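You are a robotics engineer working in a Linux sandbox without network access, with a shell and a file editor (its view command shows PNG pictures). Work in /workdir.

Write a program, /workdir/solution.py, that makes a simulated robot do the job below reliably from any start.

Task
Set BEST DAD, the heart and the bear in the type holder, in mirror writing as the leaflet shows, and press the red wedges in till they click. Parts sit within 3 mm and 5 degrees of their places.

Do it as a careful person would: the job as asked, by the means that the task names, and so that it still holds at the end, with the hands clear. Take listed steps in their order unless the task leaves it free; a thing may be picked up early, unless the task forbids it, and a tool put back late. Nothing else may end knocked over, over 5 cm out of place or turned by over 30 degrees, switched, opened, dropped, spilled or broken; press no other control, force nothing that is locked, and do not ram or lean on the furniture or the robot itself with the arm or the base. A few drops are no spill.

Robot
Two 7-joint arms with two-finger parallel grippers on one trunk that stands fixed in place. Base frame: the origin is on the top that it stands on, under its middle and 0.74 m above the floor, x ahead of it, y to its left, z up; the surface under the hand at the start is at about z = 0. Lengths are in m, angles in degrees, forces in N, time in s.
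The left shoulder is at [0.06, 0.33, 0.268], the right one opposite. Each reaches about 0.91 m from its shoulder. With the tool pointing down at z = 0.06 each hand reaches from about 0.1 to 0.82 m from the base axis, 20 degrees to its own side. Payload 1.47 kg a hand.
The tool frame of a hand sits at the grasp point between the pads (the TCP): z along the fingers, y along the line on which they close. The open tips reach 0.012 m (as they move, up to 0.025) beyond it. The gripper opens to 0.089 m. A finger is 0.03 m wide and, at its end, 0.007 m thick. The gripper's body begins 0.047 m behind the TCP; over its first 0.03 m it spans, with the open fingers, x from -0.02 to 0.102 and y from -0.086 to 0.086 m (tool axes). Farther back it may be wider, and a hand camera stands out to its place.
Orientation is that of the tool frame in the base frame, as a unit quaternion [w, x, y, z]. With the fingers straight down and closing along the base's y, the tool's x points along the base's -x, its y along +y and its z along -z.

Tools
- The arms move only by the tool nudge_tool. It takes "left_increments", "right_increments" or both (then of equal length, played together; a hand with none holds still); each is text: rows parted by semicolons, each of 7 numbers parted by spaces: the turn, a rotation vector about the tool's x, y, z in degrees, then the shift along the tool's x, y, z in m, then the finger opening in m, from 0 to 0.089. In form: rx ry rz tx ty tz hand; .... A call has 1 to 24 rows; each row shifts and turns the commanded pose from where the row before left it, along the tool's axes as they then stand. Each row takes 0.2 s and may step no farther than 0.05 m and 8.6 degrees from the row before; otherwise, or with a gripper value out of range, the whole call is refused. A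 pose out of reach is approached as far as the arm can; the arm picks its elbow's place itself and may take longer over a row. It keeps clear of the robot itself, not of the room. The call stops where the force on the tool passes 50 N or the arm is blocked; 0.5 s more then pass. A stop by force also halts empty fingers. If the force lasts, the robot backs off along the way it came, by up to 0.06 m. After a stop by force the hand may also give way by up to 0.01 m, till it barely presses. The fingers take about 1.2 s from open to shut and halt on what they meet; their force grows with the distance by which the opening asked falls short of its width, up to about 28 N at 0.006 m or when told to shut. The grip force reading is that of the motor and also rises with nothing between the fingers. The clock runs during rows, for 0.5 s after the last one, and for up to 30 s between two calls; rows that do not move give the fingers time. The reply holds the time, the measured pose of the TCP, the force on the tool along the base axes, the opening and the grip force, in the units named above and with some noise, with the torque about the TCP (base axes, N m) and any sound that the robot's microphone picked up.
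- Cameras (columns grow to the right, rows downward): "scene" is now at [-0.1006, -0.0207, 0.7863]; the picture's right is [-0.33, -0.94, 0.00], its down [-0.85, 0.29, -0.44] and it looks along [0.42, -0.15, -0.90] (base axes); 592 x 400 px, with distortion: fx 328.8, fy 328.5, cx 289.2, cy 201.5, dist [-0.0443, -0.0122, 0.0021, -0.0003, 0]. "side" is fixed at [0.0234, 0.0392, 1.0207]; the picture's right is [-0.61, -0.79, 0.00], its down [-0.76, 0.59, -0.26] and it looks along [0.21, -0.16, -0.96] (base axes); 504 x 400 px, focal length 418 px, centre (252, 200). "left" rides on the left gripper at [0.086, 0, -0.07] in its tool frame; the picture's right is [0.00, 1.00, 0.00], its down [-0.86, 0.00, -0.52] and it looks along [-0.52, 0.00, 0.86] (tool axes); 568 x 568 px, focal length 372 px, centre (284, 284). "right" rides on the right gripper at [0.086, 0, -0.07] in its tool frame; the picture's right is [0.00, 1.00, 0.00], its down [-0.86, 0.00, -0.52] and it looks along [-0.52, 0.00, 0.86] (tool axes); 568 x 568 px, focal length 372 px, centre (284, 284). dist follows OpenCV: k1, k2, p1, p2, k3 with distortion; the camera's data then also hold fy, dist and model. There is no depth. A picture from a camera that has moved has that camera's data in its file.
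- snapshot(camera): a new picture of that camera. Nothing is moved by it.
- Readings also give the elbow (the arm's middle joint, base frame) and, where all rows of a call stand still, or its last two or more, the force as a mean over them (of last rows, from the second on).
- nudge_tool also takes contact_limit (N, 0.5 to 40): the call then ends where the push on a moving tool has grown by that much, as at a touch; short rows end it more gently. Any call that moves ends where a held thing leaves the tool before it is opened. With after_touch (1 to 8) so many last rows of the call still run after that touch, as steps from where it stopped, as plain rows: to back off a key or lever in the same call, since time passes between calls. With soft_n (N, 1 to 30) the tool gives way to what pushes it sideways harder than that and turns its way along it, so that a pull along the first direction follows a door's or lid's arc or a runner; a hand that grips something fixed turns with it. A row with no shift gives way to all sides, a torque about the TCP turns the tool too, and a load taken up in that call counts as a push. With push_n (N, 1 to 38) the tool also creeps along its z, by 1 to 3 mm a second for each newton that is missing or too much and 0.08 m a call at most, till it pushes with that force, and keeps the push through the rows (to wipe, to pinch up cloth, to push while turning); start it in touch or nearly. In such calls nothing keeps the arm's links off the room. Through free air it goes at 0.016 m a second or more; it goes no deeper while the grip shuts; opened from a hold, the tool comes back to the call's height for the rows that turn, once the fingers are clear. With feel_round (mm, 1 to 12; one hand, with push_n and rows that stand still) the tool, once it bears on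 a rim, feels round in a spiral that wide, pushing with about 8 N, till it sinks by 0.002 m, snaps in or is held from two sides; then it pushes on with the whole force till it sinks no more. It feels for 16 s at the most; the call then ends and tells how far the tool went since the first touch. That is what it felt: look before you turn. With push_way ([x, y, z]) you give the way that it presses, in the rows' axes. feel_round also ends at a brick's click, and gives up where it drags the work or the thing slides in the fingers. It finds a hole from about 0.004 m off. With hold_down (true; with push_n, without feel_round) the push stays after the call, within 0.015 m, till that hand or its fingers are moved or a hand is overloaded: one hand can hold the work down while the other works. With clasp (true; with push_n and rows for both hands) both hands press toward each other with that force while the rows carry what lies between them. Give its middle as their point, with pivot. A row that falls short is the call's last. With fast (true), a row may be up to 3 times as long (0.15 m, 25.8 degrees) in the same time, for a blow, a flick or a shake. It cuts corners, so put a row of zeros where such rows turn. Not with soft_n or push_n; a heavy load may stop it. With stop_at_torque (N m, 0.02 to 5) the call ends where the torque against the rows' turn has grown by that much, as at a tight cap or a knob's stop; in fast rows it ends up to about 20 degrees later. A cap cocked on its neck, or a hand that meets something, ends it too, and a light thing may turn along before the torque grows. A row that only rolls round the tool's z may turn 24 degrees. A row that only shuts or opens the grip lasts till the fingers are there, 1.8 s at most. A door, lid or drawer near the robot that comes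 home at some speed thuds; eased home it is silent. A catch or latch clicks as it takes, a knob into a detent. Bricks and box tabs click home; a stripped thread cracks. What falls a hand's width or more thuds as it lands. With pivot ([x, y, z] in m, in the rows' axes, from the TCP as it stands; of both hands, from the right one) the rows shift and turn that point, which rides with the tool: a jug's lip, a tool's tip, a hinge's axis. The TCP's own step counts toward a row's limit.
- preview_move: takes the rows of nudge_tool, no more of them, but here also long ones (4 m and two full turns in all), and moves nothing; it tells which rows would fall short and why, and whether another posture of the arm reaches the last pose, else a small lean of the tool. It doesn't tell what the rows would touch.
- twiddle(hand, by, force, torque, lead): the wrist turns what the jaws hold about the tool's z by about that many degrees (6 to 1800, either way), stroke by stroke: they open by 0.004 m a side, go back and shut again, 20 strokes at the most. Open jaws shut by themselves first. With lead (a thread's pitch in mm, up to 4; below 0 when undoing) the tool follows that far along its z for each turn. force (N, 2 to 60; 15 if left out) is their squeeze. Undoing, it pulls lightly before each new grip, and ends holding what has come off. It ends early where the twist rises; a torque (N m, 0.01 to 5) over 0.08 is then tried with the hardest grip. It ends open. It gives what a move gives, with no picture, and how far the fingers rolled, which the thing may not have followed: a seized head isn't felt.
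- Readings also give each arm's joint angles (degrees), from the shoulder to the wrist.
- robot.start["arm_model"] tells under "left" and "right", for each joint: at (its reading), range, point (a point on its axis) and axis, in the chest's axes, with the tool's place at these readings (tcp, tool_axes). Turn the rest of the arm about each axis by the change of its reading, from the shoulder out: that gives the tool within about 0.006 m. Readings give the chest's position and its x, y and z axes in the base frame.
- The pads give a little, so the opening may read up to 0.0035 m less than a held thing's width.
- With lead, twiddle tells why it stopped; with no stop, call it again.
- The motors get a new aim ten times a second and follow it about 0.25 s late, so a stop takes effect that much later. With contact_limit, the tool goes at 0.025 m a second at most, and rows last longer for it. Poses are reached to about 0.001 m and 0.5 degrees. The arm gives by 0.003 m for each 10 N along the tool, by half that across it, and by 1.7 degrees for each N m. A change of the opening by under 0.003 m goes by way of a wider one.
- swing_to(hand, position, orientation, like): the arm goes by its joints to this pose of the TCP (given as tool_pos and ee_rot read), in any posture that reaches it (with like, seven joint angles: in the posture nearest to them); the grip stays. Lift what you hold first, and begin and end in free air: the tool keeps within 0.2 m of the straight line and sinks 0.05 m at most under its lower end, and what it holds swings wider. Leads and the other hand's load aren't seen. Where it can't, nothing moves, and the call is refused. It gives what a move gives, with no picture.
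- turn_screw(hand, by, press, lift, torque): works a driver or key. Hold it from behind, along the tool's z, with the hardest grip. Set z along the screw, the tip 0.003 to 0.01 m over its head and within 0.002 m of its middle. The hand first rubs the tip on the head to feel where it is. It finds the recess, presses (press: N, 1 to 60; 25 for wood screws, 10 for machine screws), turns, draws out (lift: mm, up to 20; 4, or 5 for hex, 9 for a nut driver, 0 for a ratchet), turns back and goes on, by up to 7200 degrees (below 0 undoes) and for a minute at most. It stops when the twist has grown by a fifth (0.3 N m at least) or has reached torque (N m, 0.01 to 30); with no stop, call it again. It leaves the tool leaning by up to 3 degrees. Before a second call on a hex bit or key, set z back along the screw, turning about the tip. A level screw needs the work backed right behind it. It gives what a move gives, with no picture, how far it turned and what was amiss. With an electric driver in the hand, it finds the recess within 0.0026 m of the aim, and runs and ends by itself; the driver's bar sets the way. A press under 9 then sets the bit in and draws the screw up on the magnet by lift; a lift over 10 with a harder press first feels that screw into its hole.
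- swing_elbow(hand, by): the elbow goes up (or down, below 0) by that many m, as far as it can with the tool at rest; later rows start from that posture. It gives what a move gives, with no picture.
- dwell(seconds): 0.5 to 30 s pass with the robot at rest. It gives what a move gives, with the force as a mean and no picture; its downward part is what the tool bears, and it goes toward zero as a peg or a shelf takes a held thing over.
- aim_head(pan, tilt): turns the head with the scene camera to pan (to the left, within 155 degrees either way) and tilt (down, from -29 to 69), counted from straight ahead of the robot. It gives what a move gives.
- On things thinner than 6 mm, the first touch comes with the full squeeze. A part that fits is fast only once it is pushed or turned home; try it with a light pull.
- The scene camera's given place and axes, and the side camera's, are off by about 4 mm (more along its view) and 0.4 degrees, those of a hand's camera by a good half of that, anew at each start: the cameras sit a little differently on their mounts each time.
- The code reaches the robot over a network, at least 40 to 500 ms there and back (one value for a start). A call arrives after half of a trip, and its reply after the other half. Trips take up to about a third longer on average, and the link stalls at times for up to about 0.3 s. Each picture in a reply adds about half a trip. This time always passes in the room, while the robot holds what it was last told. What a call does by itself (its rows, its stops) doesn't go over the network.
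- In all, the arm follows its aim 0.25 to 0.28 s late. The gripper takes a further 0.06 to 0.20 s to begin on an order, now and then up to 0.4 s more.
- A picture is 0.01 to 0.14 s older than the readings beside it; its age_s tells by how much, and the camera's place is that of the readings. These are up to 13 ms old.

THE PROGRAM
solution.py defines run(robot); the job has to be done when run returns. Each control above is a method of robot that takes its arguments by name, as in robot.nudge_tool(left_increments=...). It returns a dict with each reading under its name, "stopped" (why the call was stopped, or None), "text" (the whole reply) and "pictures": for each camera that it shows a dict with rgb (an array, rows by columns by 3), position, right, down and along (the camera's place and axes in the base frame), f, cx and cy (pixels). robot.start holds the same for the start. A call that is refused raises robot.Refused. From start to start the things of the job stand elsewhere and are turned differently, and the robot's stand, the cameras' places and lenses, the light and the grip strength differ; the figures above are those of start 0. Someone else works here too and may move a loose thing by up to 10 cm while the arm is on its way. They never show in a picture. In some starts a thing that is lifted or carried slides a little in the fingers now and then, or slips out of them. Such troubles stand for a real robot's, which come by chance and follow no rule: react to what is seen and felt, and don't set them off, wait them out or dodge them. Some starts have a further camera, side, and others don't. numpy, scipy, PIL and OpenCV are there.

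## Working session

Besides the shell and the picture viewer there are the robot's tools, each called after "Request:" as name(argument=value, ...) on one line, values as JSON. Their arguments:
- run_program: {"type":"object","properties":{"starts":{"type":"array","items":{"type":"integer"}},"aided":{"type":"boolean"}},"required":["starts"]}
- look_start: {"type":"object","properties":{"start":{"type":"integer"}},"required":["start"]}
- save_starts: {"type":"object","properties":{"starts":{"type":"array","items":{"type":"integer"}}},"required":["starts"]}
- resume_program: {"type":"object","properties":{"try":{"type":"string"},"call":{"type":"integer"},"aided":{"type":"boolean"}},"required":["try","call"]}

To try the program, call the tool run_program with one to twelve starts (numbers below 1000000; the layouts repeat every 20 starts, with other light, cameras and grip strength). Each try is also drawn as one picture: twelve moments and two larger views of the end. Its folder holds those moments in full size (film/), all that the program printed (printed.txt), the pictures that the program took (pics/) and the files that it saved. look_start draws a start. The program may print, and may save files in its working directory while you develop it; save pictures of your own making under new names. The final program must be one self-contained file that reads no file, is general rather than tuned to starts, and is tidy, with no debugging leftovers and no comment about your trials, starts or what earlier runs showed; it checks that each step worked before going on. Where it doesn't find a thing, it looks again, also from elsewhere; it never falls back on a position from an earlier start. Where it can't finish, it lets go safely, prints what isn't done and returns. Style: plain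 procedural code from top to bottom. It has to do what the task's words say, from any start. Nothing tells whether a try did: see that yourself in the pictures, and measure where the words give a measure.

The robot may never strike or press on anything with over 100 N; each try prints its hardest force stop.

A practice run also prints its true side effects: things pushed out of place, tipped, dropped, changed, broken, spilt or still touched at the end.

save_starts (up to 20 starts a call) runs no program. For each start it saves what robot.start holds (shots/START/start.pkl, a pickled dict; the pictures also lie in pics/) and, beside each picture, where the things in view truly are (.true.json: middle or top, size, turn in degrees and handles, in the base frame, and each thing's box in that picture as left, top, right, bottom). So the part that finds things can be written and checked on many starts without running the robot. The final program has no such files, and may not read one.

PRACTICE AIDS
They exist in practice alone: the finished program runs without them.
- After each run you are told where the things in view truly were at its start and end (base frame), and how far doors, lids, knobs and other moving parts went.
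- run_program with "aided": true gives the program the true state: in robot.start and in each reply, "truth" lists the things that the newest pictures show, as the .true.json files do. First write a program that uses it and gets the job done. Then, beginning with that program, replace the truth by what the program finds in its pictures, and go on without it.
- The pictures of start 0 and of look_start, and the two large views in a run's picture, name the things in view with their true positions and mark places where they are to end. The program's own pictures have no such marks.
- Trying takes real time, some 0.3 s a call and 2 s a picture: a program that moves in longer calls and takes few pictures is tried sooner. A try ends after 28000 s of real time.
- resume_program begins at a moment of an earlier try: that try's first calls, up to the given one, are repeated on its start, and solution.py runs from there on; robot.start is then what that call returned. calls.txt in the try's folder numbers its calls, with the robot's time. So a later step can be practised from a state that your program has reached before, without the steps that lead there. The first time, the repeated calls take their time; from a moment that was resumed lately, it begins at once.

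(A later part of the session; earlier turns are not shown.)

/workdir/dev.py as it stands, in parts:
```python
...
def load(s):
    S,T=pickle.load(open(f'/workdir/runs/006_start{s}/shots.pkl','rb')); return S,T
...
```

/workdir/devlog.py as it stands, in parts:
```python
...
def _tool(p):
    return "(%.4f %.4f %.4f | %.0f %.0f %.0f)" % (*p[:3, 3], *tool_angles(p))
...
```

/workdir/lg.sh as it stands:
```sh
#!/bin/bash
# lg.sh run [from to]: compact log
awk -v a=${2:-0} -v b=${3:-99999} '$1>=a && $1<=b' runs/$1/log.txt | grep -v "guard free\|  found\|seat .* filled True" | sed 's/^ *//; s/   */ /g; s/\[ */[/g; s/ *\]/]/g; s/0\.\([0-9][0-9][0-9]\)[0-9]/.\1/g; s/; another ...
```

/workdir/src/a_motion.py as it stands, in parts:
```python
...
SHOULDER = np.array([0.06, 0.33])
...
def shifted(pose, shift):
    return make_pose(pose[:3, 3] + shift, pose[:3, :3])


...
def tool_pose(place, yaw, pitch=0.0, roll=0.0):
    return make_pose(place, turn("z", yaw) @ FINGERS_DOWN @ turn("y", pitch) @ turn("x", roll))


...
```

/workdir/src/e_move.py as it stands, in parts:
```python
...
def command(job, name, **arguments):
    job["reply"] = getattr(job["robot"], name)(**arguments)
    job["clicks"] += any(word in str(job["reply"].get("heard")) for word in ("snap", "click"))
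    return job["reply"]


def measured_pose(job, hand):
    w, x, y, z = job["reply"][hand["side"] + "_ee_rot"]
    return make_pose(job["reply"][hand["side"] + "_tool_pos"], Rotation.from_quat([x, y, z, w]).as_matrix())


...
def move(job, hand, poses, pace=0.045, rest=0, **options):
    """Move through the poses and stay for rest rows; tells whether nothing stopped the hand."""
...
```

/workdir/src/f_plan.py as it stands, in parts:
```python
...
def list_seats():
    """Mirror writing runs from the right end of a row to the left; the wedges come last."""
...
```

Request:
run_program(starts=[40,42,48,52])

```text
start 40: the program ran to its end; ended at 992 s after 744 calls; force stops 0; side effects: none; picture: runs/013_start40/film.png
truly, at the start (base frame, m): wood type letter middle [0.141, -0.23, 0.011], turned -78.0 degrees; wood type letter middle [0.454, 0.156, 0.011], turned 106.0 degrees; wood type letter middle [0.216, -0.026, 0.02], turned -123.0 degrees; wood type letter middle [0.293, 0.18, 0.011], turned 40.0 degrees; wood type letter middle [0.338, 0.206, 0.011], turned -138.0 degrees; wood type letter middle [0.213, 0.18, 0.011], turned -81.0 degrees; wood type letter middle [0.408, -0.065, 0.02], turned -11.0 degrees; heart block middle [0.158, -0.165, 0.011], turned -90.0 degrees; bear block middle [0.303, -0.434, 0.011], turned -158.0 degrees; locking wedge middle [0.157, -0.072, 0.01], turned 144.0 degrees; locking wedge middle [0.39, -0.341, 0.019], turned -136.0 degrees; locking wedge middle [0.222, -0.071, 0.019], turned 101.0 degrees; type leaflet middle [0.595, -0.167, 0.133], turned -92.0 degrees; type holder middle [0.32, -0.1, 0.017], turned -90.0 degrees; setting board middle [0.32, -0.1, 0.008], turned -90.0 degrees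; blue t-shirt middle [0.417, -0.629, 0.032], its own corners (two of the hem, then the upper outer ends) [[0.496, -0.625, 0.001], [0.424, -0.633, 0.001], [0.368, -0.531, 0.001], [0.472, -0.706, 0.001]], the middle of its top edge [0.333, -0.607, 0.005], 21% lying open
truly, at the end (base frame, m): wood type letter middle [0.341, -0.176, 0.025], turned -90.0 degrees; wood type letter middle [0.341, -0.159, 0.025], turned -90.0 degrees; wood type letter middle [0.341, -0.144, 0.025], turned -90.0 degrees; wood type letter middle [0.341, -0.128, 0.025], turned -90.0 degrees; wood type letter middle [0.299, -0.136, 0.025], turned -90.0 degrees; wood type letter middle [0.299, -0.156, 0.025], turned -90.0 degrees; wood type letter middle [0.299, -0.176, 0.025], turned -90.0 degrees; heart block middle [0.299, -0.116, 0.025], turned -90.0 degrees; bear block middle [0.32, -0.055, 0.025], turned -90.0 degrees; locking wedge middle [0.299, -0.096, 0.024], turned 90.0 degrees; locking wedge middle [0.32, -0.026, 0.024], turned 90.0 degrees; locking wedge middle [0.341, -0.109, 0.024], turned 90.0 degrees; blue t-shirt middle [0.417, -0.629, 0.032], its own corners (two of the hem, then the upper outer ends) [[0.496, -0.625, 0.001], [0.424, -0.633, 0.001], [0.368, -0.531, 0.001], [0.472, -0.706, 0.001]], the middle of its top edge [0.333, -0.607, 0.005], 21% lying open; guest towel middle [0.447, 0.449, 0.023], its own corners [[0.572, 0.478, 0.001], [0.459, 0.49, 0.004], [0.301, 0.506, 0.003], [0.434, 0.406, 0.017]], 18% lying open
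All parts are set and the three wedges have clicked.

start 42: the program ran to its end; ended at 1737 s after 1140 calls; force stops 0; side effects: none; picture: runs/013_start42/film.png
truly, at the start (base frame, m): wood type letter middle [0.424, 0.017, 0.02], turned -70.0 degrees; wood type letter middle [0.35, 0.089, 0.02], turned 50.0 degrees; wood type letter middle [0.405, -0.111, 0.02], turned 14.0 degrees; wood type letter middle [0.223, 0.164, 0.009], turned -46.0 degrees; wood type letter middle [0.216, -0.043, 0.02], turned 149.0 degrees; wood type letter middle [0.178, -0.255, 0.011], turned -64.0 degrees; wood type letter middle [0.154, -0.134, 0.011], turned 42.0 degrees; heart block middle [0.245, -0.374, 0.011], turned 141.0 degrees; bear block middle [0.378, -0.281, 0.02], turned -133.0 degrees; locking wedge middle [0.178, 0.054, 0.01], turned 157.0 degrees; locking wedge middle [0.377, -0.371, 0.01], turned -104.0 degrees; locking wedge middle [0.22, 0.019, 0.019], turned 115.0 degrees; type holder middle [0.32, -0.1, 0.017], turned -90.0 degrees; setting board middle [0.32, -0.1, 0.008], turned -90.0 degrees; type leaflet middle [0.584, -0.048, 0.133], turned -85.0 degrees
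truly, at the end (base frame, m): wood type letter middle [0.341, -0.176, 0.025], turned -90.0 degrees; wood type letter middle [0.341, -0.159, 0.025], turned -90.0 degrees; wood type letter middle [0.341, -0.144, 0.025], turned -90.0 degrees; wood type letter middle [0.341, -0.128, 0.025], turned -90.0 degrees; wood type letter middle [0.299, -0.136, 0.025], turned -90.0 degrees; wood type letter middle [0.299, -0.156, 0.025], turned -90.0 degrees; wood type letter middle [0.299, -0.176, 0.025], turned -90.0 degrees; heart block middle [0.299, -0.116, 0.029], turned -90.0 degrees; bear block middle [0.32, -0.055, 0.025], turned -90.0 degrees; locking wedge middle [0.178, 0.054, 0.01], turned 157.0 degrees; locking wedge middle [0.377, -0.371, 0.01], turned -104.0 degrees; locking wedge middle [0.22, 0.019, 0.019], turned 115.0 degrees; blue t-shirt middle [0.417, -0.629, 0.032], its own corners (two of the hem, then the upper outer ends) [[0.496, -0.625, 0.001], [0.424, -0.633, 0.001], [0.368, -0.531, 0.001], [0.472, -0.706, 0.001]], the middle of its top edge [0.333, -0.607, 0.005], 21% lying open; guest towel middle [0.447, 0.449, 0.023], its own corners [[0.572, 0.478, 0.001], [0.459, 0.49, 0.004], [0.301, 0.506, 0.003], [0.434, 0.406, 0.017]], 18% lying open
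Stopped: the heart couldn't be set
Not done: heart not set, wedge not set, wedge not set, wedge not set

start 48: the program ran to its end; ended at 1335 s after 1029 calls; force stops 0; side effects: none; picture: runs/013_start48/film.png
truly, at the start (base frame, m): wood type letter middle [0.4, 0.244, 0.011], turned 96.0 degrees; wood type letter middle [0.328, 0.271, 0.02], turned -159.0 degrees; wood type letter middle [0.399, 0.163, 0.008], turned -174.0 degrees; wood type letter middle [0.32, -0.091, 0.02], turned -171.0 degrees; wood type letter middle [0.232, 0.323, 0.02], turned -124.0 degrees; wood type letter middle [0.119, 0.179, 0.011], turned 124.0 degrees; wood type letter middle [0.364, 0.011, 0.02], turned 88.0 degrees; heart block middle [0.11, 0.027, 0.011], turned -25.0 degrees; bear block middle [0.172, 0.079, 0.02], turned -134.0 degrees; locking wedge middle [0.222, 0.272, 0.019], turned -92.0 degrees; locking wedge middle [0.177, 0.201, 0.019], turned -59.0 degrees; locking wedge middle [0.19, 0.153, 0.019], turned 41.0 degrees; type leaflet middle [0.525, 0.027, 0.133], turned -89.0 degrees; guest towel middle [0.397, 0.649, 0.023], its own corners [[0.522, 0.678, 0.001], [0.409, 0.69, 0.004], [0.251, 0.706, 0.003], [0.384, 0.606, 0.017]], 18% lying open; type holder middle [0.27, 0.1, 0.017], turned -90.0 degrees; setting board middle [0.27, 0.1, 0.008], turned -90.0 degrees
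truly, at the end (base frame, m): wood type letter middle [0.29, 0.023, 0.025], turned -90.0 degrees; wood type letter middle [0.29, 0.04, 0.025], turned -90.0 degrees; wood type letter middle [0.291, 0.056, 0.025], turned -90.0 degrees; wood type letter middle [0.291, 0.072, 0.025], turned -90.0 degrees; wood type letter middle [0.248, 0.064, 0.025], turned -90.0 degrees; wood type letter middle [0.248, 0.044, 0.025], turned -90.0 degrees; wood type letter middle [0.248, 0.024, 0.025], turned -90.0 degrees; heart block middle [0.248, 0.084, 0.025], turned -90.0 degrees; bear block middle [0.269, 0.145, 0.025], turned -90.0 degrees; locking wedge middle [0.222, 0.272, 0.019], turned -92.0 degrees; locking wedge middle [0.177, 0.201, 0.019], turned -59.0 degrees; locking wedge middle [0.291, 0.091, 0.024], turned -91.0 degrees; type holder middle [0.27, 0.099, 0.017], turned -90.0 degrees; setting board middle [0.27, 0.1, 0.008], turned -90.0 degrees; guest towel middle [0.397, 0.649, 0.023], its own corners [[0.522, 0.678, 0.001], [0.409, 0.69, 0.004], [0.251, 0.706, 0.003], [0.384, 0.606, 0.017]], 18% lying open; type leaflet middle [0.525, 0.027, 0.133], turned -89.0 degrees
Stopped: the right arm is blocked
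The hands aren't parked: the right arm is blocked
Not done: wedge not set, wedge not set

start 52: the program ran to its end; ended at 898 s after 745 calls; force stops 0; side effects: none; picture: runs/013_start52/film.png
truly, at the start (base frame, m): wood type letter middle [0.058, -0.057, 0.011], turned -47.0 degrees; wood type letter middle [0.14, 0.11, 0.02], turned -148.0 degrees; wood type letter middle [0.289, -0.269, 0.02], turned 31.0 degrees; wood type letter middle [0.294, -0.139, 0.02], turned 174.0 degrees; wood type letter middle [0.081, -0.156, 0.011], turned -108.0 degrees; wood type letter middle [0.128, -0.076, 0.02], turned 78.0 degrees; wood type letter middle [0.419, -0.328, 0.011], turned 123.0 degrees; heart block middle [0.317, -0.211, 0.02], turned -119.0 degrees; bear block middle [0.308, -0.028, 0.02], turned -112.0 degrees; locking wedge middle [0.06, 0.099, 0.01], turned 23.0 degrees; locking wedge middle [0.19, -0.284, 0.019], turned 9.0 degrees; locking wedge middle [0.195, 0.174, 0.019], turned -25.0 degrees; type leaflet middle [0.472, -0.049, 0.133], turned -91.0 degrees; blue t-shirt middle [0.317, -0.579, 0.032], its own corners (two of the hem, then the upper outer ends) [[0.396, -0.574, 0.001], [0.324, -0.583, 0.001], [0.268, -0.481, 0.001], [0.372, -0.656, 0.001]], the middle of its top edge [0.233, -0.557, 0.005], 21% lying open; type holder middle [0.22, -0.05, 0.017], turned -90.0 degrees; setting board middle [0.22, -0.05, 0.008], turned -90.0 degrees
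truly, at the end (base frame, m): wood type letter middle [0.24, -0.126, 0.025], turned -90.0 degrees; wood type letter middle [0.24, -0.109, 0.025], turned -90.0 degrees; wood type letter middle [0.24, -0.094, 0.025], turned -90.0 degrees; wood type letter middle [0.24, -0.078, 0.025], turned -90.0 degrees; wood type letter middle [0.199, -0.126, 0.025], turned -90.0 degrees; wood type letter middle [0.199, -0.106, 0.025], turned -90.0 degrees; wood type letter middle [0.198, -0.086, 0.025], turned -90.0 degrees; heart block middle [0.199, -0.066, 0.025], turned -90.0 degrees; bear block middle [0.22, -0.005, 0.025], turned -90.0 degrees; locking wedge middle [0.22, 0.025, 0.024], turned 91.0 degrees; locking wedge middle [0.199, -0.046, 0.024], turned -90.0 degrees; locking wedge middle [0.241, -0.059, 0.024], turned 90.0 degrees; blue t-shirt middle [0.317, -0.579, 0.032], its own corners (two of the hem, then the upper outer ends) [[0.396, -0.574, 0.001], [0.324, -0.583, 0.001], [0.268, -0.481, 0.001], [0.372, -0.656, 0.001]], the middle of its top edge [0.233, -0.557, 0.005], 21% lying open; guest towel middle [0.347, 0.499, 0.023], its own corners [[0.472, 0.528, 0.001], [0.359, 0.541, 0.004], [0.201, 0.556, 0.003], [0.334, 0.457, 0.017]], 18% lying open; light switch rocker middle [0.633, 0.4, 0.453], turned to 7.0 degrees (shut -7.0, open 7.0)
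truly, parts that move: light switch rocker turns from -7 (shut) to 7 (open) degrees: 7 at the start, 7 to 7 on the way, 7 at the end
All parts are set and the three wedges have clicked.
```

```bash
cd /workdir && ./lg.sh 013_start42 | wc -l; ./lg.sh 013_start42 | grep -n "advance heart" | head -3; ./lg.sh 013_start42 | awk '/advance heart/{f=1} f' | head -60
```

```text
261
155:719.4 advance heart right A -y0 (.244 -.373 .011) yaw 140.9 sc 72 sh 0.58 lead 11
160:766.1 advance heart left heart -y0 (.245 -.373 .011) yaw 140.5 sc 181 sh 0.68 lead 16
175:895.3 advance heart right A -z0 (.243 -.372 .012) yaw 139.8 sc 70 sh 0.54 lead 2
719.4 advance heart right A -y0 (.244 -.373 .011) yaw 140.9 sc 72 sh 0.58 lead 11
749.8 read pic 40 1 heart -y0 (.245 -.373 .011) yaw 140.2 sc 74 sh 0.70 lead 11
757.9 read pic 41 2 heart -y0 (.245 -.373 .011) yaw 140.4 sc 109 sh 0.68 lead 8
766.1 read pic 42 3 heart -y0 (.245 -.373 .011) yaw 140.5 sc 181 sh 0.68 lead 16
766.1 advance -> None
766.1 advance heart left heart -y0 (.245 -.373 .011) yaw 140.5 sc 181 sh 0.68 lead 16
791.2 read pic 43 1 B +x0 (.246 -.373 .009) yaw -123.5 sc 31 sh 0.55 lead 1
803.6 read pic 44 2 heart -y0 (.245 -.373 .010) yaw 141.9 sc 66 sh 0.56 lead 2
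815.5 read pic 45 3 heart -y0 (.245 -.374 .010) yaw 141.6 sc 99 sh 0.56 lead 2
820.0 read pic 46 4 heart -y0 (.245 -.374 .010) yaw 141.6 sc 130 sh 0.56 lead 3
820.0 advance -> None
820.0 # make_room
829.5 unreachable left (.230 -.336 .084 | -60 -15 -0) row 1: meets the other arm; short by 0.011 m and 2.0 degrees; no clear posture reaches the last pose from here; it does of 2
829.5 unreachable left (.230 -.336 .084 | -60 -15 -0) row 3: meets the other arm; short by 0.082 m and 0.0 degrees; no clear posture reaches the last pose from here; it does of 4
829.5 no travel left (.330 -.159 .160 | -26 0 -0) (.230 -.336 .084 | -60 -15 -0)
843.8 read pic 47 1 S -x0 (.246 -.355 .016) yaw 1.2 sc 8 sh 0.49 lead 0
843.8 read pic 47 1 E +z27 (.246 -.352 .018) yaw 33.0 sc 1 sh 0.27 lead 0
849.0 read pic 48 2 S -x0 (.246 -.355 .016) yaw 43.4 sc 0 sh 0.25 lead 0
849.0 read pic 48 2 T -x0 (.268 -.355 .017) yaw 178.5 sc -7 sh 0.21 lead -7
849.0 # look_again
895.3 advance heart right A -z0 (.243 -.372 .012) yaw 139.8 sc 70 sh 0.54 lead 2
917.5 read pic 55 1 heart +y0 (.245 -.374 .011) yaw -39.5 sc 48 sh 0.67 lead 3
928.9 read pic 56 2 heart -y0 (.245 -.374 .011) yaw 140.5 sc 121 sh 0.68 lead 20
947.9 pick True (.244 -.375 .042 | 51 28 -0) open 0.032 w .020 in hand [-15.9 0. 27.1]
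964.6 guard STOP off [1.6 0.6 5.5] F [-0.2, -0.7, 0.1] w .020 
967.7 put_down (.164 -.034 .042 | 111 28 -0) heart -y0 (.165 -.033 .011) yaw -159.5 sc 0 sh 0.00 lead 0
967.7 advance heart left heart -y0 (.165 -.033 .011) yaw -159.5 sc 0 sh 0.00 lead 0
994.6 read pic 57 1 heart +y0 (.165 -.033 .010) yaw -159.0 sc 42 sh 0.66 lead 1
1005.0 read pic 58 2 heart -y0 (.165 -.033 .010) yaw -159.7 sc 78 sh 0.54 lead 5
1018.1 read pic 59 3 heart -y0 (.165 -.033 .010) yaw -160.4 sc 97 sh 0.50 lead 3
2x 1024.8 read pic 60 4 heart -y0 (.165 -.033 .010) yaw -159.6 sc 133 sh 0.49 lead 2
1043.5 pick True (.171 -.050 .031 | 110 -30 0) open 0.032 w .020 in hand [-4.8 0. 27.5]
1060.8 guard STOP off [0.3 -1.2 5.8] F [0.8, -0.5, 0.5] w .020 
1064.1 put_down (.176 -.126 .028 | 50 60 -0) heart +z0 (.163 -.144 .011) yaw 140.5 sc 0 sh 0.00 lead 0
1064.1 advance heart left heart +z0 (.163 -.144 .011) yaw 140.5 sc 0 sh 0.00 lead 0
1074.8 read pic 61 1 heart +z0 (.163 -.142 .010) yaw 140.8 sc 54 sh 0.61 lead 21
1088.0 pick True (.169 -.147 .038 | -39 -0 -0) open 0.034 w .022 in hand [7.5 -0. 27.6]
1094.7 hold True pic 62 [0.1 -0.4 -0.][0. -0. 0.1] free [-0.9 -0.4 -1.5][0. -1.1 0.1] holder [-0.3 -0.1] -90.20 sh [0.58 0.61 0.81]
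1104.7 settle True [1.1 0.2] -> 0.8 calls 3
1107.8 guard STOP off [0.5 -0.9 3.2] F [-0.3, 0.4, 1.0] w .022 
1107.8 lowered True height 0.2
1116.4 sits heart True pic 63 [0.7 -0.2 -0.][0. -0. -0.6] 0.64
1116.4 advance bear right bear +z0 (.378 -.281 .019) yaw -133.6 sc 141 sh 0.50 lead 36
1138.7 read pic 64 1 bear +z0 (.378 -.281 .020) yaw -133.8 sc 116 sh 0.70 lead 41
1151.6 pick True (.378 -.281 .044 | -134 0 0) open 0.064 w .052 in hand [-0. -0. 24.6]
1154.4 !! stopped in row 9 (right hand): the held thing left the tool; the commanded pose is now the measured one
1154.4 ! nudge_tool right heard None | stopped stopped in row 9 (right hand): the held thing left the tool; the commanded pose is now the measured one | w .003 F [6.0, 7.8, 8.8] 
1154.4 no travel right (.326 -.054 .089 | -90 1 -1) (.319 -.055 .048 | -90 0 -0)
1154.4 lowered False height 40.5
1154.4 # empty_hand
1158.7 advance -> False
1158.7 # look_again
1198.8 advance bear left bear +z0 (.319 -.077 .036) yaw -30.7 sc 215 sh 0.66 lead 78
1223.9 read pic 71 1 bear +z0 (.318 -.078 .035) yaw -30.6 sc 96 sh 0.63 lead 40
1233.6 settle True [0.9 0.1] -> 0.5 calls 3
1236.4 guard STOP off [0.2 -2.3 2.7] F [0.0, -0.6, 2.0] w .063 
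1237.8 pick False (.318 -.078 .062 | 149 -0 0) open 0.064 w .063 in hand [-0. -0. 27.5]
1237.8 advance -> False
1237.8 # look_again
1279.5 advance bear right bear +z0 (.318 -.077 .035) yaw -30.7 sc 171 sh 0.58 lead 60
```

```bash
cd /workdir && ./lg.sh 013_start48 | wc -l; ./lg.sh 013_start48 | awk '/advance wedge/{f=1} f' | head -70
```

```text
320
1233.8 advance wedge right wedge -z0 (.189 .152 .020) yaw 41.6 sc 57 sh 0.75 lead 4
1233.8 unreachable right (.189 .169 .083 | -90 -15 0) row 1: meets the other arm; short by 0.008 m and 1.0 degrees; no clear posture reaches the last pose from here; it doe of 2
1233.8 unreachable right (.189 .169 .083 | -90 -15 0) row 2: meets the other arm; short by 0.01 m and 0.0 degrees; no clear posture reaches the last pose from here; it does of 3
1233.8 unreachable right (.189 .169 .083 | -90 -15 0) row 2: meets the other arm; short by 0.008 m and 4.0 degrees; no clear posture reaches the last pose from here; it doe of 3
1233.8 no travel right (.268 .030 .140 | -90 15 -0) (.189 .169 .083 | -90 -15 0)
1240.0 swing right (.249 .080 .160 | -90 0 -0) [48 2 18 127 -1 51 -29] [48 2 18 127 -1 52 -24] off plain 18
1240.0 unreachable right (.189 .169 .083 | -90 -15 0) row 1: meets the other arm; short by 0.01 m and 1.0 degrees; no clear posture reaches the last pose from here; it does of 2
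1240.0 unreachable right (.189 .169 .083 | -90 -15 0) row 2: meets the other arm; short by 0.007 m and 0.0 degrees; no clear posture reaches the last pose from here; it doe of 3
1240.0 unreachable right (.189 .169 .083 | -90 -15 0) row 2: meets the other arm; short by 0.015 m and 3.0 degrees; no clear posture reaches the last pose from here; it doe of 3
1240.0 no travel right (.249 .080 .160 | -90 0 -0) (.189 .169 .083 | -90 -15 0)
1240.0 unreachable right (.181 .167 .083 | -60 -15 0) row 2: meets the other arm; short by 0.04 m and 0.0 degrees; no clear posture reaches the last pose from here; it does of 3
1240.0 unreachable right (.181 .167 .083 | -60 -15 0) row 3: meets the other arm; short by 0.042 m and 0.0 degrees; no clear posture reaches the last pose from here; it doe of 4
1240.0 unreachable right (.181 .167 .083 | -60 -15 0) row 3: meets the other arm; short by 0.049 m and 0.0 degrees; no clear posture reaches the last pose from here; it doe of 4
1240.0 no travel right (.249 .080 .160 | -90 0 -0) (.181 .167 .083 | -60 -15 0)
1247.0 swing right (.250 .079 .160 | -60 0 -0) [48 1 18 127 -1 52 -24] [47 1 18 127 -1 51 -54] off plain 18
1247.0 unreachable right (.181 .167 .083 | -60 -15 0) row 2: meets the other arm; short by 0.041 m and 0.0 degrees; no clear posture reaches the last pose from here; it doe of 3
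1247.0 unreachable right (.181 .167 .083 | -60 -15 0) row 3: meets the other arm; short by 0.04 m and 0.0 degrees; no clear posture reaches the last pose from here; it does of 4
1247.0 unreachable right (.181 .167 .083 | -60 -15 0) row 3: meets the other arm; short by 0.046 m and 0.0 degrees; no clear posture reaches the last pose from here; it doe of 4
1247.0 no travel right (.250 .079 .160 | -60 0 -0) (.181 .167 .083 | -60 -15 0)
1252.0 read pic 70 1 wedge +z0 (.189 .152 .018) yaw 41.5 sc 81 sh 0.66 lead 22
1268.2 settle True [2.1 0.4] -> 1.0 calls 3
1271.4 pick True (.183 .146 .046 | -138 -0 -0) open 0.034 w 0.022 in hand [8.5 -0. 28.3]
1278.0 hold True pic 71 [0.2 -0.3 0.][-0. 0. -0.1] free [0.6 -0.3 0.5][-0.1 1.5 -0.4] holder [-0.6 0.3] -90.44 sh [0.68 0.71 0.81]
1289.2 ! nudge_tool right heard snap | guard w 0.022 F [-0.3, 1.6, -0.5] 
1289.2 guard STOP off [-0. 0.9 3.] F [-0.3, 1.6, -0.5] w 0.022 
1289.2 lowered True height -0.0
1292.0 advance wedge right wedge -z0 (.221 .271 .020) yaw 88.3 sc 112 sh 0.74 lead 16
1294.6 read pic 72 1 wedge +z0 (.221 .272 .018) yaw 87.4 sc 71 sh 0.67 lead 20
1294.6 unreachable right (.221 .272 .047 | -3 0 -0) row 2: meets the other arm; short by 0.001 m and 6.0 degrees AP of 5
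1294.6 unreachable right (.221 .272 .047 | -93 0 0) row 2: meets the other arm; short by 0.001 m and 4.0 degrees AP of 3
1294.6 unreachable right (.221 .272 .047 | -93 0 0) row 3: meets the other arm; short by 0.018 m and 0.0 degrees AP of 4
1294.6 unreachable right (.221 .272 .047 | -93 0 0) row 3: meets the other arm; short by 0.001 m and 5.0 degrees AP of 4
1294.6 advance -> None
1294.6 advance wedge left wedge +z0 (.221 .272 .018) yaw 87.4 sc 71 sh 0.67 lead 20
1294.6 no travel right (.221 .254 .082 | 90 -15 -0) (.290 -.560 .290 | 5 0 -0)
1294.6 # unwind
1315.4 ! nudge_tool right heard None | stopped | w .088 F [0.1, -0.7, 0.0] time: 1315.4 / left_tool_pos: [.289, .560, .289] / left_ee_rot: [-0.001, 0.866, -0.501, 0.0] / left_force: [-0.8, -
1320.3 unreachable right (.290 -.560 .290 | 120 0 -0) row 1: meets the other arm; short by 0.828 m and 120.0 degrees AP of 2
1320.3 unreachable right (.290 -.560 .290 | 120 0 -0) row 1: meets the other arm; short by 0.107 m and 90.0 degrees AP of 3
1320.3 unreachable right (.290 -.560 .290 | 120 0 -0) row 1: meets the other arm; short by 0.815 m and 0.0 degrees AP of 3
1320.3 no travel right (.222 .256 .149 | -120 0 -0) (.290 -.560 .290 | 120 0 -0)
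1320.3 # unwind
1322.4 ! nudge_tool right heard None | stopped | w .088 F [-0.4, 0.4, 1.0] time: 1322.4 / left_tool_pos: [.289, .560, .289] / left_ee_rot: [-0.002, 0.866, -0.501, 0.001] / left_force: [0.2, 
1324.5 unreachable right (.290 -.560 .290 | -120 0 -0) row 1: meets the other arm; short by 0.831 m and 0.0 degrees AP of 2
1324.5 unreachable right (.290 -.560 .290 | -120 0 -0) row 1: meets the other arm; short by 0.14 m and 0.0 degrees AP of 3
1324.5 unreachable right (.290 -.560 .290 | -120 0 -0) row 1: meets the other arm; short by 0.819 m and 0.0 degrees AP of 3
1324.5 no travel right (.222 .256 .151 | -120 0 -0) (.290 -.560 .290 | -120 0 -0)
1324.5 unreachable right (.290 -.560 .290 | 120 0 -0) row 1: meets the other arm; short by 0.831 m and 119.0 degrees AP of 2
1324.5 unreachable right (.290 -.560 .290 | 120 0 -0) row 1: meets the other arm; short by 0.105 m and 90.0 degrees AP of 3
1324.5 unreachable right (.290 -.560 .290 | 120 0 -0) row 1: meets the other arm; short by 0.819 m and 0.0 degrees AP of 3
1324.5 no travel right (.222 .256 .151 | -120 0 -0) (.290 -.560 .290 | 120 0 -0)
1324.5 # unwind
1327.9 ! nudge_tool right heard None | stopped | w .088 F [-0.1, -0.2, 0.8] time: 1327.9 / left_tool_pos: [.289, .560, .289] / left_ee_rot: [-0.002, 0.866, -0.501, 0.001] / left_force: [-0.5
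1330.0 unreachable right (.290 -.560 .290 | 120 0 -0) row 1: meets the other arm; short by 0.831 m and 119.0 degrees AP of 2
1330.0 unreachable right (.290 -.560 .290 | 120 0 -0) row 1: meets the other arm; short by 0.105 m and 90.0 degrees AP of 3
1330.0 unreachable right (.290 -.560 .290 | 120 0 -0) row 1: meets the other arm; short by 0.819 m and 0.0 degrees AP of 3
1330.0 no travel right (.222 .256 .151 | -120 0 -0) (.290 -.560 .290 | 120 0 -0)
1330.0 # unwind
1332.1 ! nudge_tool right heard None | stopped | w .088 F [1.5, 0.1, 0.9] time: 1332.1 / left_tool_pos: [.289, .560, .289] / left_ee_rot: [-0.002, 0.866, -0.501, 0.001] / left_force: [0.3, -
1334.2 unreachable right (.290 -.560 .290 | -120 0 -0) row 1: meets the other arm; short by 0.831 m and 0.0 degrees AP of 2
1334.2 unreachable right (.290 -.560 .290 | -120 0 -0) row 1: meets the other arm; short by 0.14 m and 0.0 degrees AP of 3
1334.2 unreachable right (.290 -.560 .290 | -120 0 -0) row 1: meets the other arm; short by 0.819 m and 0.0 degrees AP of 3
1334.2 no travel right (.222 .256 .151 | -120 0 -0) (.290 -.560 .290 | -120 0 -0)
1334.2 end calls 522 previews 315 pics 72 cpu 95 {'find_route': 6, 'travel': 4, 'fit_pose': 10, 'read_part': 56, 'find_parts': 34, 'grips': 11, 'plan_shift': 19, 'advance': 55, 'fill_seat': 
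```

```bash
cd /workdir && ./lg.sh 013_start42 1237 | cut -c1-160 | head -70; grep -n "1154.4\|1151.6" runs/013_start42/log.txt | head; grep -n " 115[0-9]\.\| 114[0-9]\." runs/013_start42/calls.txt | cut -c1-250 | head -20
```

```text
1237.8 pick False (.318 -.078 .062 | 149 -0 0) open 0.064 w .063 in hand [-0. -0. 27.5]
1237.8 advance -> False
1237.8 # look_again
1279.5 advance bear right bear +z0 (.318 -.077 .035) yaw -30.7 sc 171 sh 0.58 lead 60
1299.9 read pic 78 1 bear +z0 (.319 -.077 .035) yaw -30.9 sc 87 sh 0.64 lead 28
1310.6 guard STOP off [0.5 -0.7 4.8] F [-0.3, 1.1, 0.5] w .063 
1311.9 pick False (.319 -.077 .060 | -31 0 0) open 0.064 w .063 in hand [0. 0. 24.6]
1311.9 advance -> False
1311.9 # look_again
1347.0 advance bear left bear +z0 (.319 -.077 .036) yaw -30.8 sc 194 sh 0.63 lead 76
1371.0 read pic 85 1 bear +z0 (.318 -.078 .035) yaw -30.6 sc 97 sh 0.63 lead 40
1387.1 settle True [2.8 0.3] -> 1.9 calls 3
1390.7 pick True (.318 -.078 .062 | 149 -0 0) open 0.064 w 0.052 in hand [-0. 0. 27.5]
1394.3 hold True pic 86 [1. -0.4 -0.][0. 0. -0.] free [-0.2 -0.4 -1.7][0.1 -0.1 -0.2] holder [-0.1 0.2] -90.00 sh [0.49 0.56 0.73]
1400.1 settle True [6.6 1.1] -> 0.6 calls 2
1408.0 settle True [0.8 0.4] -> 0.5 calls 3
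1411.1 guard STOP off [0.1 -0.6 4.5] F [0.8, 0.8, -0.1] w 0.052 
1411.1 lowered True height 1.5
1419.3 sits bear True pic 87 [0.4 0.3 -0.][-0. 0. 0.1] 0.59
1422.0 sits B True pic 88 [0.6 -0.1 -0.][-0. 0. -0.1] 0.50
1422.0 sits E True pic 88 [-0.6 -0.1 0.][0. -0. 0.5] 0.55
1422.0 sits S False pic 88 [-1.6 0.2 0.][0. 0. 1.2] 0.55
1422.0 sits T False pic 88 [-0. -0.1 0.][-0. -0. -0.5] 0.26
1422.0 sits D True pic 88 [0.9 -0.3 -0.][-0. -0. 0.6] 0.63
1422.0 sits A True pic 88 [0.5 -0.1 -0.][0. 0. 0.9] 0.57
1422.0 sits D True pic 88 [0.8 -0.4 -0.][0. 0. 0.2] 0.58
1422.0 sits heart False pic 88 [-0.5 0.7 0.][-0. -0. -0.3] 0.18
1422.0 sits bear True pic 88 [0.2 0.3 -0.][0. 0.1 0.2] 0.61
1427.1 sits S True pic 89 [-1.6 0.2 -0.][-0. -0. 0.5] 0.63
1427.1 sits T False pic 89 [-1. -0.3 -0.][0. 0. -1.] 0.36
1427.1 sits heart False pic 89 [0.1 -0.9 0.][-0. 0. -0.3] 0.29
1431.9 sits T False pic 90 [-1.1 -0.2 -0.][0. 0. -2.7] 0.33
1431.9 sits heart False pic 90 [0.3 0.2 -0.][0. 0. -0.2] 0.23
1431.9 advance T left T +z0 (.340 -.127 .024) yaw -90.3 sc 0 sh 1.00 lead 0
1434.8 read pic 91 1 T +z0 (.340 -.118 .020) yaw -91.3 sc 48 sh 0.58 lead 6
1440.7 read pic 92 2 T +z0 (.341 -.116 .024) yaw -92.3 sc 111 sh 0.61 lead 34
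1456.9 pick True (.341 -.107 .051 | -92 -0 -0) open 0.034 w 0.022 in hand [-9. 0. 27.6]
1459.1 hold True pic 93 [-0.4 0.6 0.][-0. 0. 0.] free [-0.6 0.6 -0.][-0.3 2.5 0.4] holder [0.1 0.3] -90.30 sh [0.6 0.65 0.75]
1469.2 settle True [0.7 0.4] -> 1.2 calls 3
1472.9 guard STOP off [0.4 -0.3 2.8] F [0.0, -0.5, 1.7] w 0.022 
1472.9 lowered True height -0.2
1481.5 sits T True pic 94 [0.5 0.2 0.][-0. 0. 0.3] 0.63
1481.5 advance heart left heart +z0 (.298 -.115 .024) yaw -90.3 sc 0 sh 1.00 lead 0
1484.3 read pic 95 1 bear +y0 (.299 -.112 .035) yaw 91.4 sc 16 sh 0.44 lead 0
1484.3 read pic 95 1 A -z0 (.296 -.098 .036) yaw 161.0 sc 3 sh 0.28 lead 2
1491.3 read pic 96 2 D -z0 (.294 -.116 .021) yaw 179.9 sc 16 sh 0.37 lead 2
1491.3 read pic 96 2 B -z0 (.291 -.118 .021) yaw -22.3 sc 4 sh 0.27 lead 0
1491.3 advance -> False
5x 1491.3 # look_again
1715.6 seat heart filled False clicked False
1737.3 end calls 600 previews 343 pics 126 cpu 202 {'find_route': 4, 'travel': 4, 'make_view': 3, 'fit_pose': 20, 'read_part': 169, 'find_parts': 143, 'advance'
235:1151.6   pick True (0.3781 -0.2819 0.0449 | -134 0 0) open 0.064 w 0.0521 in hand [-0.  -0.  24.6]
236:1154.4    !! stopped in row 9 (right hand): the held thing left the tool; the commanded pose is now the measured one
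237:1154.4    ! nudge_tool right heard None | stopped stopped in row 9 (right hand): the held thing left the tool; the commanded pose is now the measured one | w 0.0033 F [6.0, 7.8, 8.8] 
238:1154.4      no travel right (0.3268 -0.0549 0.0893 | -90 1 -1) (0.3197 -0.0552 0.0488 | -90 0 -0)
239:1154.4   lowered False height 40.5
240:1154.4 # empty_hand
773:773 1140.2 s preview_move
774:774 1140.4 s preview_move
775:775 1142.4 s nudge_tool
776:776 1143.5 s nudge_tool
777:777 1146.1 s nudge_tool
778:778 1147.9 s nudge_tool
779:779 1150.0 s nudge_tool
780:780 1151.6 s nudge_tool
781:781 1151.9 s preview_move
782:782 1154.4 s nudge_tool
783:783 1155.4 s nudge_tool
784:784 1157.7 s nudge_tool
785:785 1158.7 s nudge_tool
786:786 1158.9 s preview_move
```

View /workdir/runs/013_start42/film.png

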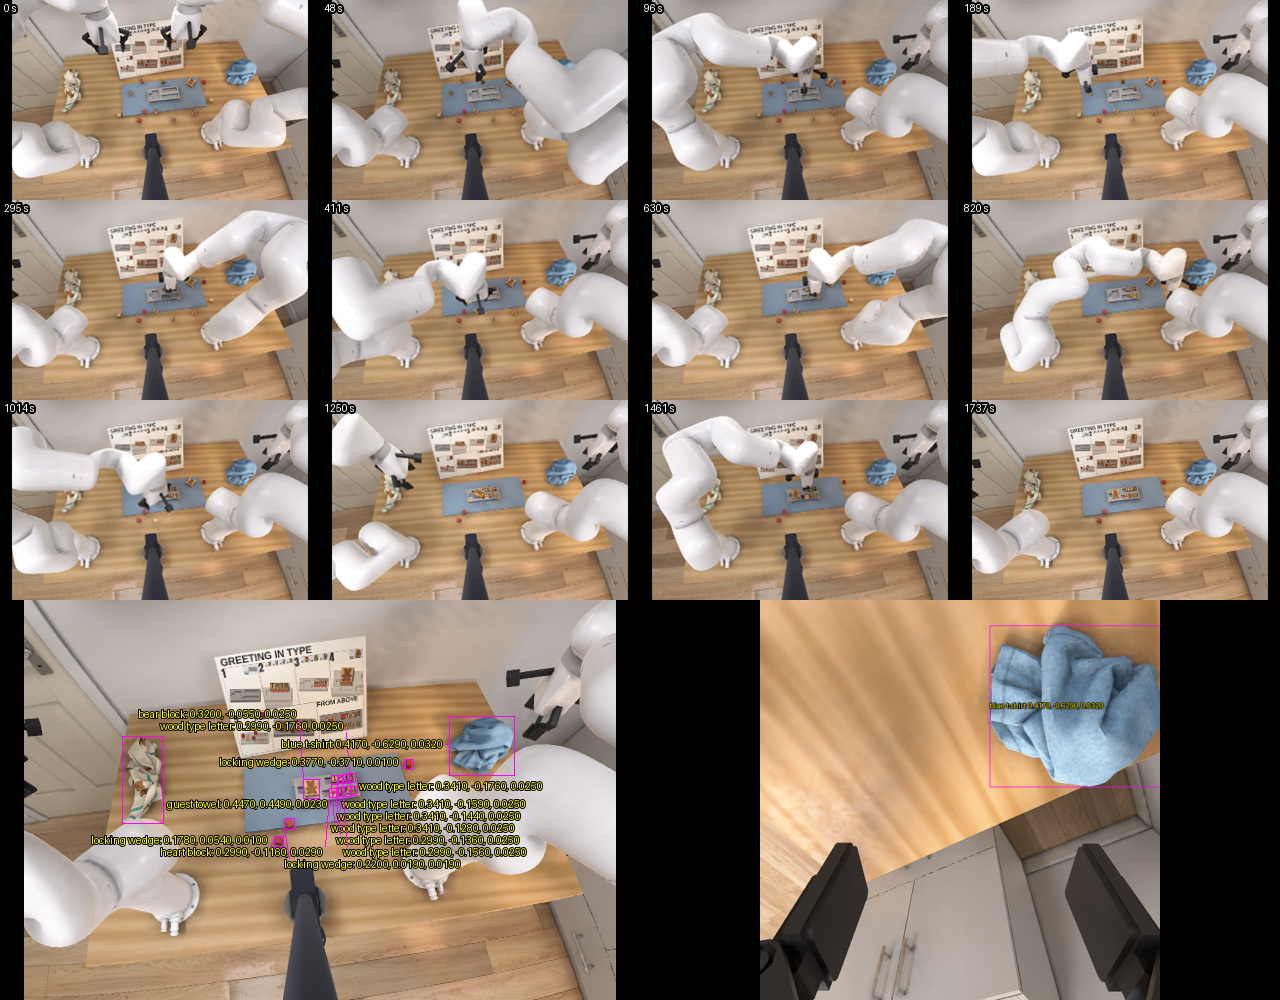

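```bash
cd /workdir && cat dev.py | head -60; python - <<'E'
exec(open('/workdir/dev.py').read())
import pickle
ims=[]
for i in (63,71,85,86,87,88,95,96):
    j,side,pic,rep=pickle.load(open(f'runs/013_start42/s{i:03d}.pkl','rb'))
    im=pic['rgb'][80:440,104:464].copy(); cv2.putText(im,str(i),(5,20),0,0.7,(255,255,0),2); ims.append(im)
im=np.vstack([np.hstack(ims[:4]),np.hstack(ims[4:])])
cv2.imwrite('v/a.png',im[...,::-1])
E
```

```text
import pickle,json,glob,time,sys
exec(''.join(open(f).read() for f in sorted(glob.glob('/workdir/src/[a-g]_*.py'))))
np.set_printoptions(precision=2,suppress=True,linewidth=180)
KN=['B','E','S','T','D','A','D','heart','bear','wedge','wedge','wedge']
def load(s):
    S,T=pickle.load(open(f'/workdir/runs/006_start{s}/shots.pkl','rb')); return S,T
HS=np.array([.005,.005,.001,.003,.003,.03]); MS=np.array([.003,.003,.005,.005,.005,.005])
def calib(S,T,side,sel=None):
    H=[t for t in T if t['name']=='type holder'][0]['centre']
    V=[make_view(p,np.zeros(6),w) for tag,sd,p,w in S if tag=='holder' and sd==side]
    if sel: V=[V[i] for i in sel]
    pose,m=fit_pose(V,HOLDER_MODEL,make_pose([H[0],H[1],0.0247],turn('z',-90)),HS,mount_slack=MS,reaches=(.005,.004,.003,.002,.001,.0007,.0005,.0005))
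    return pose,m,V,H
def draw(view,model,pose,half=0.03,size=260,col=(0,255,0)):
    c=project(view,pose[:3,3]); r=half*view['f']/np.linalg.norm(pose[:3,3]-view['camera'][:3,3]); k=size/2/r
    M=np.array([[k,0,size/2-k*c[0]],[0,k,size/2-k*c[1]]]); im=cv2.warpAffine(view['rgb'][...,::-1].copy(),M,(size,size),flags=cv2.INTER_CUBIC)
    if model is not None:
        _,px,n,w=seen_edges(view,model,pose)
        for p in px[w>0.05]: cv2.circle(im,tuple(np.round((k*p+M[:,2])*16).astype(int)),12,col,-1,cv2.LINE_AA,4)
    return im
def sheet(ims,n,name):
    ims=list(ims)
    while len(ims)%n: ims.append(ims[0]*0)
    cv2.imwrite('/workdir/v/'+name,np.vstack([np.hstack(ims[i:i+n]) for i in range(0,len(ims),n)]))
def mkjob(T):
    H=[t for t in T if t['name']=='type holder'][0]['centre']
    return dict(holder=make_pose([H[0],H[1],0.0247],turn('z',-90)),board=make_pose([H[0],H[1],0.0045],turn('z',-90)))
def restname(p):
    z=p[2,:3]; k=np.abs(z).argmax(); return ('+' if z[k]>0 else '-')+'xyz'[k]+'%2d'%np.degrees(np.arccos(min(1,abs(z[k]))))
def shot(run,i):
    j,side,p,r=pickle.load(open(glob.glob(f'/workdir/runs/*{run}/s{i:03d}.pkl')[-1],'rb')); j['reply']=r
    h=j['hands'][side]; return j,h,make_view(p,h['mount'],r[side+'_width'])
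```

View /workdir/v/a.png

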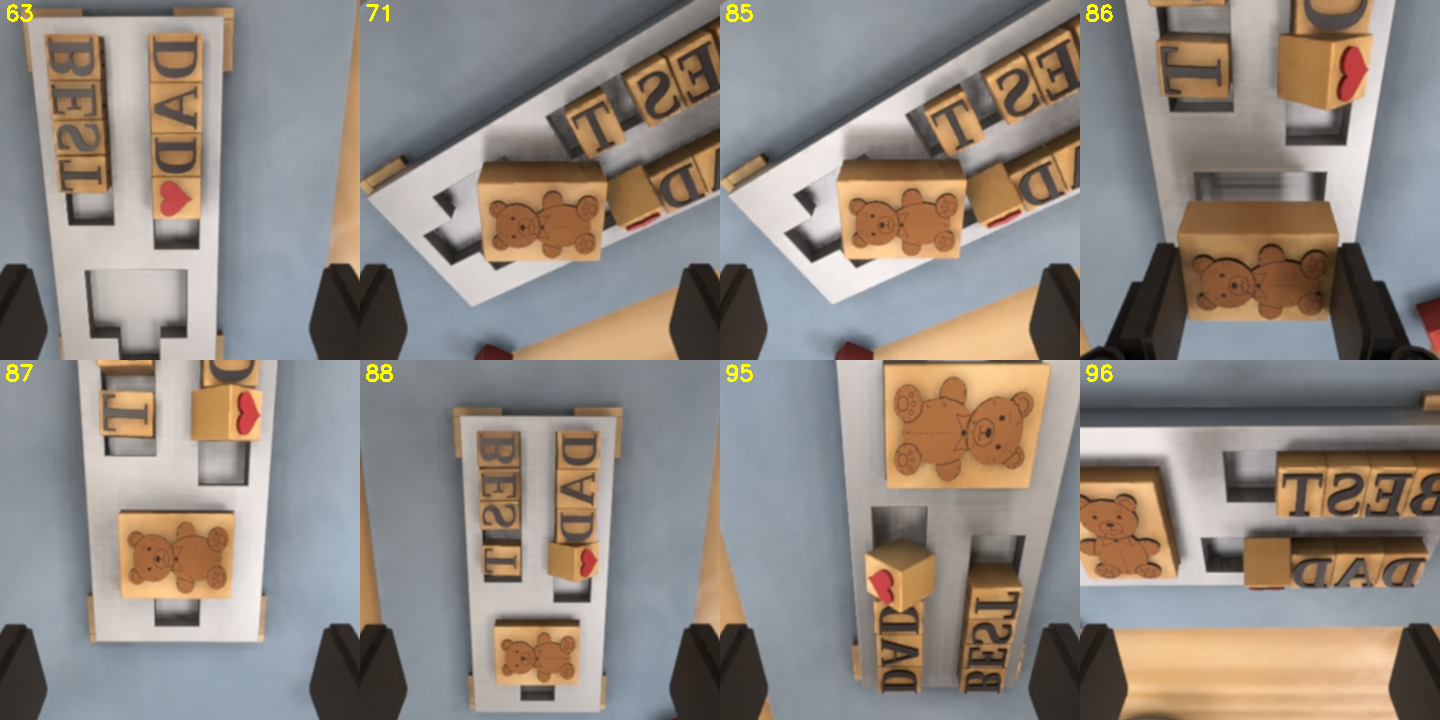

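```bash
cd /workdir && for r in 013_start40 013_start42 013_start48 013_start52; do echo $r; grep "settle" runs/$r/log.txt | awk '{gsub(/[\[\]]/," "); if ($4>2.5) print}' | cut -c1-80; done; sed -n 232,236p runs/013_start42/log.txt; grep -n "^139[0-9]\|^140[0-9]" runs/013_start42/log.txt | cut -c1-200; cat probe.sh; cat /tmp/head.py
```

```text
013_start40
013_start42
1387.1      settle True  2.8 0.3  -> 1.9 calls 3
1400.1      settle True  6.6 1.1  -> 0.6 calls 2
013_start48
013_start52
1116.4 seat heart filled True clicked False
1116.4  advance bear right bear +z0 (0.3780 -0.2812 0.0193) yaw -133.6 sc 141 sh 0.50 lead 36
1138.7    read pic 64 1 bear +z0 (0.3782 -0.2817 0.0203) yaw -133.8 sc 116 sh 0.70 lead 41
1151.6   pick True (0.3781 -0.2819 0.0449 | -134 0 0) open 0.064 w 0.0521 in hand [-0.  -0.  24.6]
1154.4    !! stopped in row 9 (right hand): the held thing left the tool; the commanded pose is now the measured one
271:1390.7   pick True (0.3187 -0.0782 0.0627 | 149 -0 0) open 0.064 w 0.052 in hand [-0.   0.  27.5]
272:1394.3    hold True pic 86 [ 1.  -0.4 -0. ][ 0.  0. -0.] free [-0.2 -0.4 -1.7][ 0.1 -0.1 -0.2] holder [-0.1  0.2] -90.00 sh [0.49 0.56 0.73]
273:1400.1      settle True [6.6 1.1] -> 0.6 calls 2
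274:1408.0      settle True [0.8 0.4] -> 0.5 calls 3
#!/bin/bash
# probe.sh file: solution.py = src + devlog + file (which redefines run)
cd /workdir; cat src/[a-g]_*.py devlog.py $1 > solution.py; python -m py_compile solution.py

def start_job(robot):
    job = {"robot": robot, "reply": robot.start, "clicks": 0, "surveys": 0, "leaflet": None, "parts": [], "seats": list_seats(), "hands": {}}
    for side, sign in SIDES.items():
        hand = {"side": side, "shoulder": np.array([0.06, 0.33 * sign]), "mount": np.zeros(6), "width": WIDE_OPEN, "load": None, "parked": False}
        job["hands"][side] = {**hand, "aim": measured_pose(job, hand)}
    for hand in job["hands"].values(): unwind(job, hand)
    return job
```

```bash
cd /workdir && cat > /tmp/p1.py <<'E'

def run(robot):
    job = {"robot": robot, "reply": robot.start, "clicks": 0, "surveys": 0, "leaflet": None, "parts": [], "seats": list_seats(), "hands": {}}
    hand = {"side": "right", "shoulder": SHOULDER * [1, -1], "mount": np.zeros(6), "width": 0.0, "load": None, "parked": False}
    hand["aim"] = measured_pose(job, hand)
    print(_tool(hand["aim"]), robot.start["right_joint angles"], robot.start["right_force"])
    DZ = 0.04
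    move(job, hand, [shifted(hand["aim"], [0, 0, DZ])], pace=0.02)
    r = job["reply"]; print(_tool(measured_pose(job, hand)), r["right_force"], r["right_width"], r["stopped"])
    ok = move(job, hand, [tool_pose([.3197, -.0552, hand["aim"][2, 3] - 0.001], -90)], rest=3)
    r = job["reply"]; print(ok, _tool(measured_pose(job, hand)), r["right_force"], r["right_width"], r["stopped"], r["right_joint angles"], r.get("heard"))
    r = command(job, "dwell", seconds=0.5)
    print(_tool(measured_pose(job, hand)), r["right_force"], r["right_width"], r.get("heard"))
E
./probe.sh /tmp/p1.py
```

```text
(no output)
```

Request:
resume_program(try="013_start42", call=781)

```text
start 42: the program ran to its end; ended at 1158 s after 3 calls; force stops 0; side effects: ty bear is still touched; picture: runs/014_start42/film.png
truly, at the start (base frame, m): wood type letter middle [0.424, 0.017, 0.02], turned -70.0 degrees; wood type letter middle [0.35, 0.089, 0.02], turned 50.0 degrees; wood type letter middle [0.405, -0.111, 0.02], turned 14.0 degrees; wood type letter middle [0.223, 0.164, 0.009], turned -46.0 degrees; wood type letter middle [0.216, -0.043, 0.02], turned 149.0 degrees; wood type letter middle [0.178, -0.255, 0.011], turned -64.0 degrees; wood type letter middle [0.154, -0.134, 0.011], turned 42.0 degrees; heart block middle [0.245, -0.374, 0.011], turned 141.0 degrees; bear block middle [0.378, -0.281, 0.02], turned -133.0 degrees; locking wedge middle [0.178, 0.054, 0.01], turned 157.0 degrees; locking wedge middle [0.377, -0.371, 0.01], turned -104.0 degrees; locking wedge middle [0.22, 0.019, 0.019], turned 115.0 degrees; type holder middle [0.32, -0.1, 0.017], turned -90.0 degrees; setting board middle [0.32, -0.1, 0.008], turned -90.0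 degrees; type leaflet middle [0.584, -0.048, 0.133], turned -85.0 degrees
truly, at the end (base frame, m): wood type letter middle [0.341, -0.176, 0.025], turned -90.0 degrees; wood type letter middle [0.341, -0.159, 0.025], turned -90.0 degrees; wood type letter middle [0.341, -0.144, 0.025], turned -90.0 degrees; wood type letter middle [0.341, -0.127, 0.025], turned -91.0 degrees; wood type letter middle [0.299, -0.136, 0.025], turned -90.0 degrees; wood type letter middle [0.299, -0.156, 0.025], turned -90.0 degrees; wood type letter middle [0.299, -0.176, 0.025], turned -90.0 degrees; heart block middle [0.299, -0.116, 0.025], turned -91.0 degrees; bear block middle [0.32, -0.055, 0.095], turned -90.0 degrees; locking wedge middle [0.178, 0.054, 0.01], turned 157.0 degrees; locking wedge middle [0.377, -0.371, 0.01], turned -104.0 degrees; locking wedge middle [0.22, 0.019, 0.019], turned 115.0 degrees; type holder middle [0.32, -0.1, 0.017], turned -90.0 degrees; setting board middle [0.32, -0.1, 0.008], turned -90.0 degrees; type leaflet middle [0.584, -0.048, 0.133], turned -85.0 degrees; guest towel middle [0.447, 0.449, 0.023], its own corners [[0.572, 0.478, 0.001], [0.459, 0.49, 0.004], [0.301, 0.506, 0.003], [0.434, 0.406, 0.017]], 18% lying open
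(0.3791 -0.2820 0.0810 | -134 0 -0) [14.1, -12.8, -6.0, 158.1, -2.0, 34.2, -36.5] [0.1, 0.6, 0.0]
(0.3795 -0.2821 0.1209 | -134 0 -0) [1.1, 0.0, -0.3] 0.0522 None
True (0.3198 -0.0549 0.1214 | -90 0 -0) [-0.5, 0.0, -0.4] 0.0522 None [35.5, -8.2, 11.2, 145.1, 2.4, 42.7, -45.0] None
(0.3198 -0.0549 0.1214 | -90 0 -0) [-0.5, 0.3, -0.6] 0.0522 None
```

```bash
cd /workdir && sed -i 's/DZ = 0.04/DZ = 0.0/' /tmp/p1.py && ./probe.sh /tmp/p1.py; ls runs/013_start42 | grep -v pkl; sed -n 780,783p runs/013_start42/calls.txt
```

```text
calls.txt
film
film.png
log.txt
pics
printed.txt
solution.py
780 1151.6 s nudge_tool
781 1151.9 s preview_move
782 1154.4 s nudge_tool
783 1155.4 s nudge_tool
```

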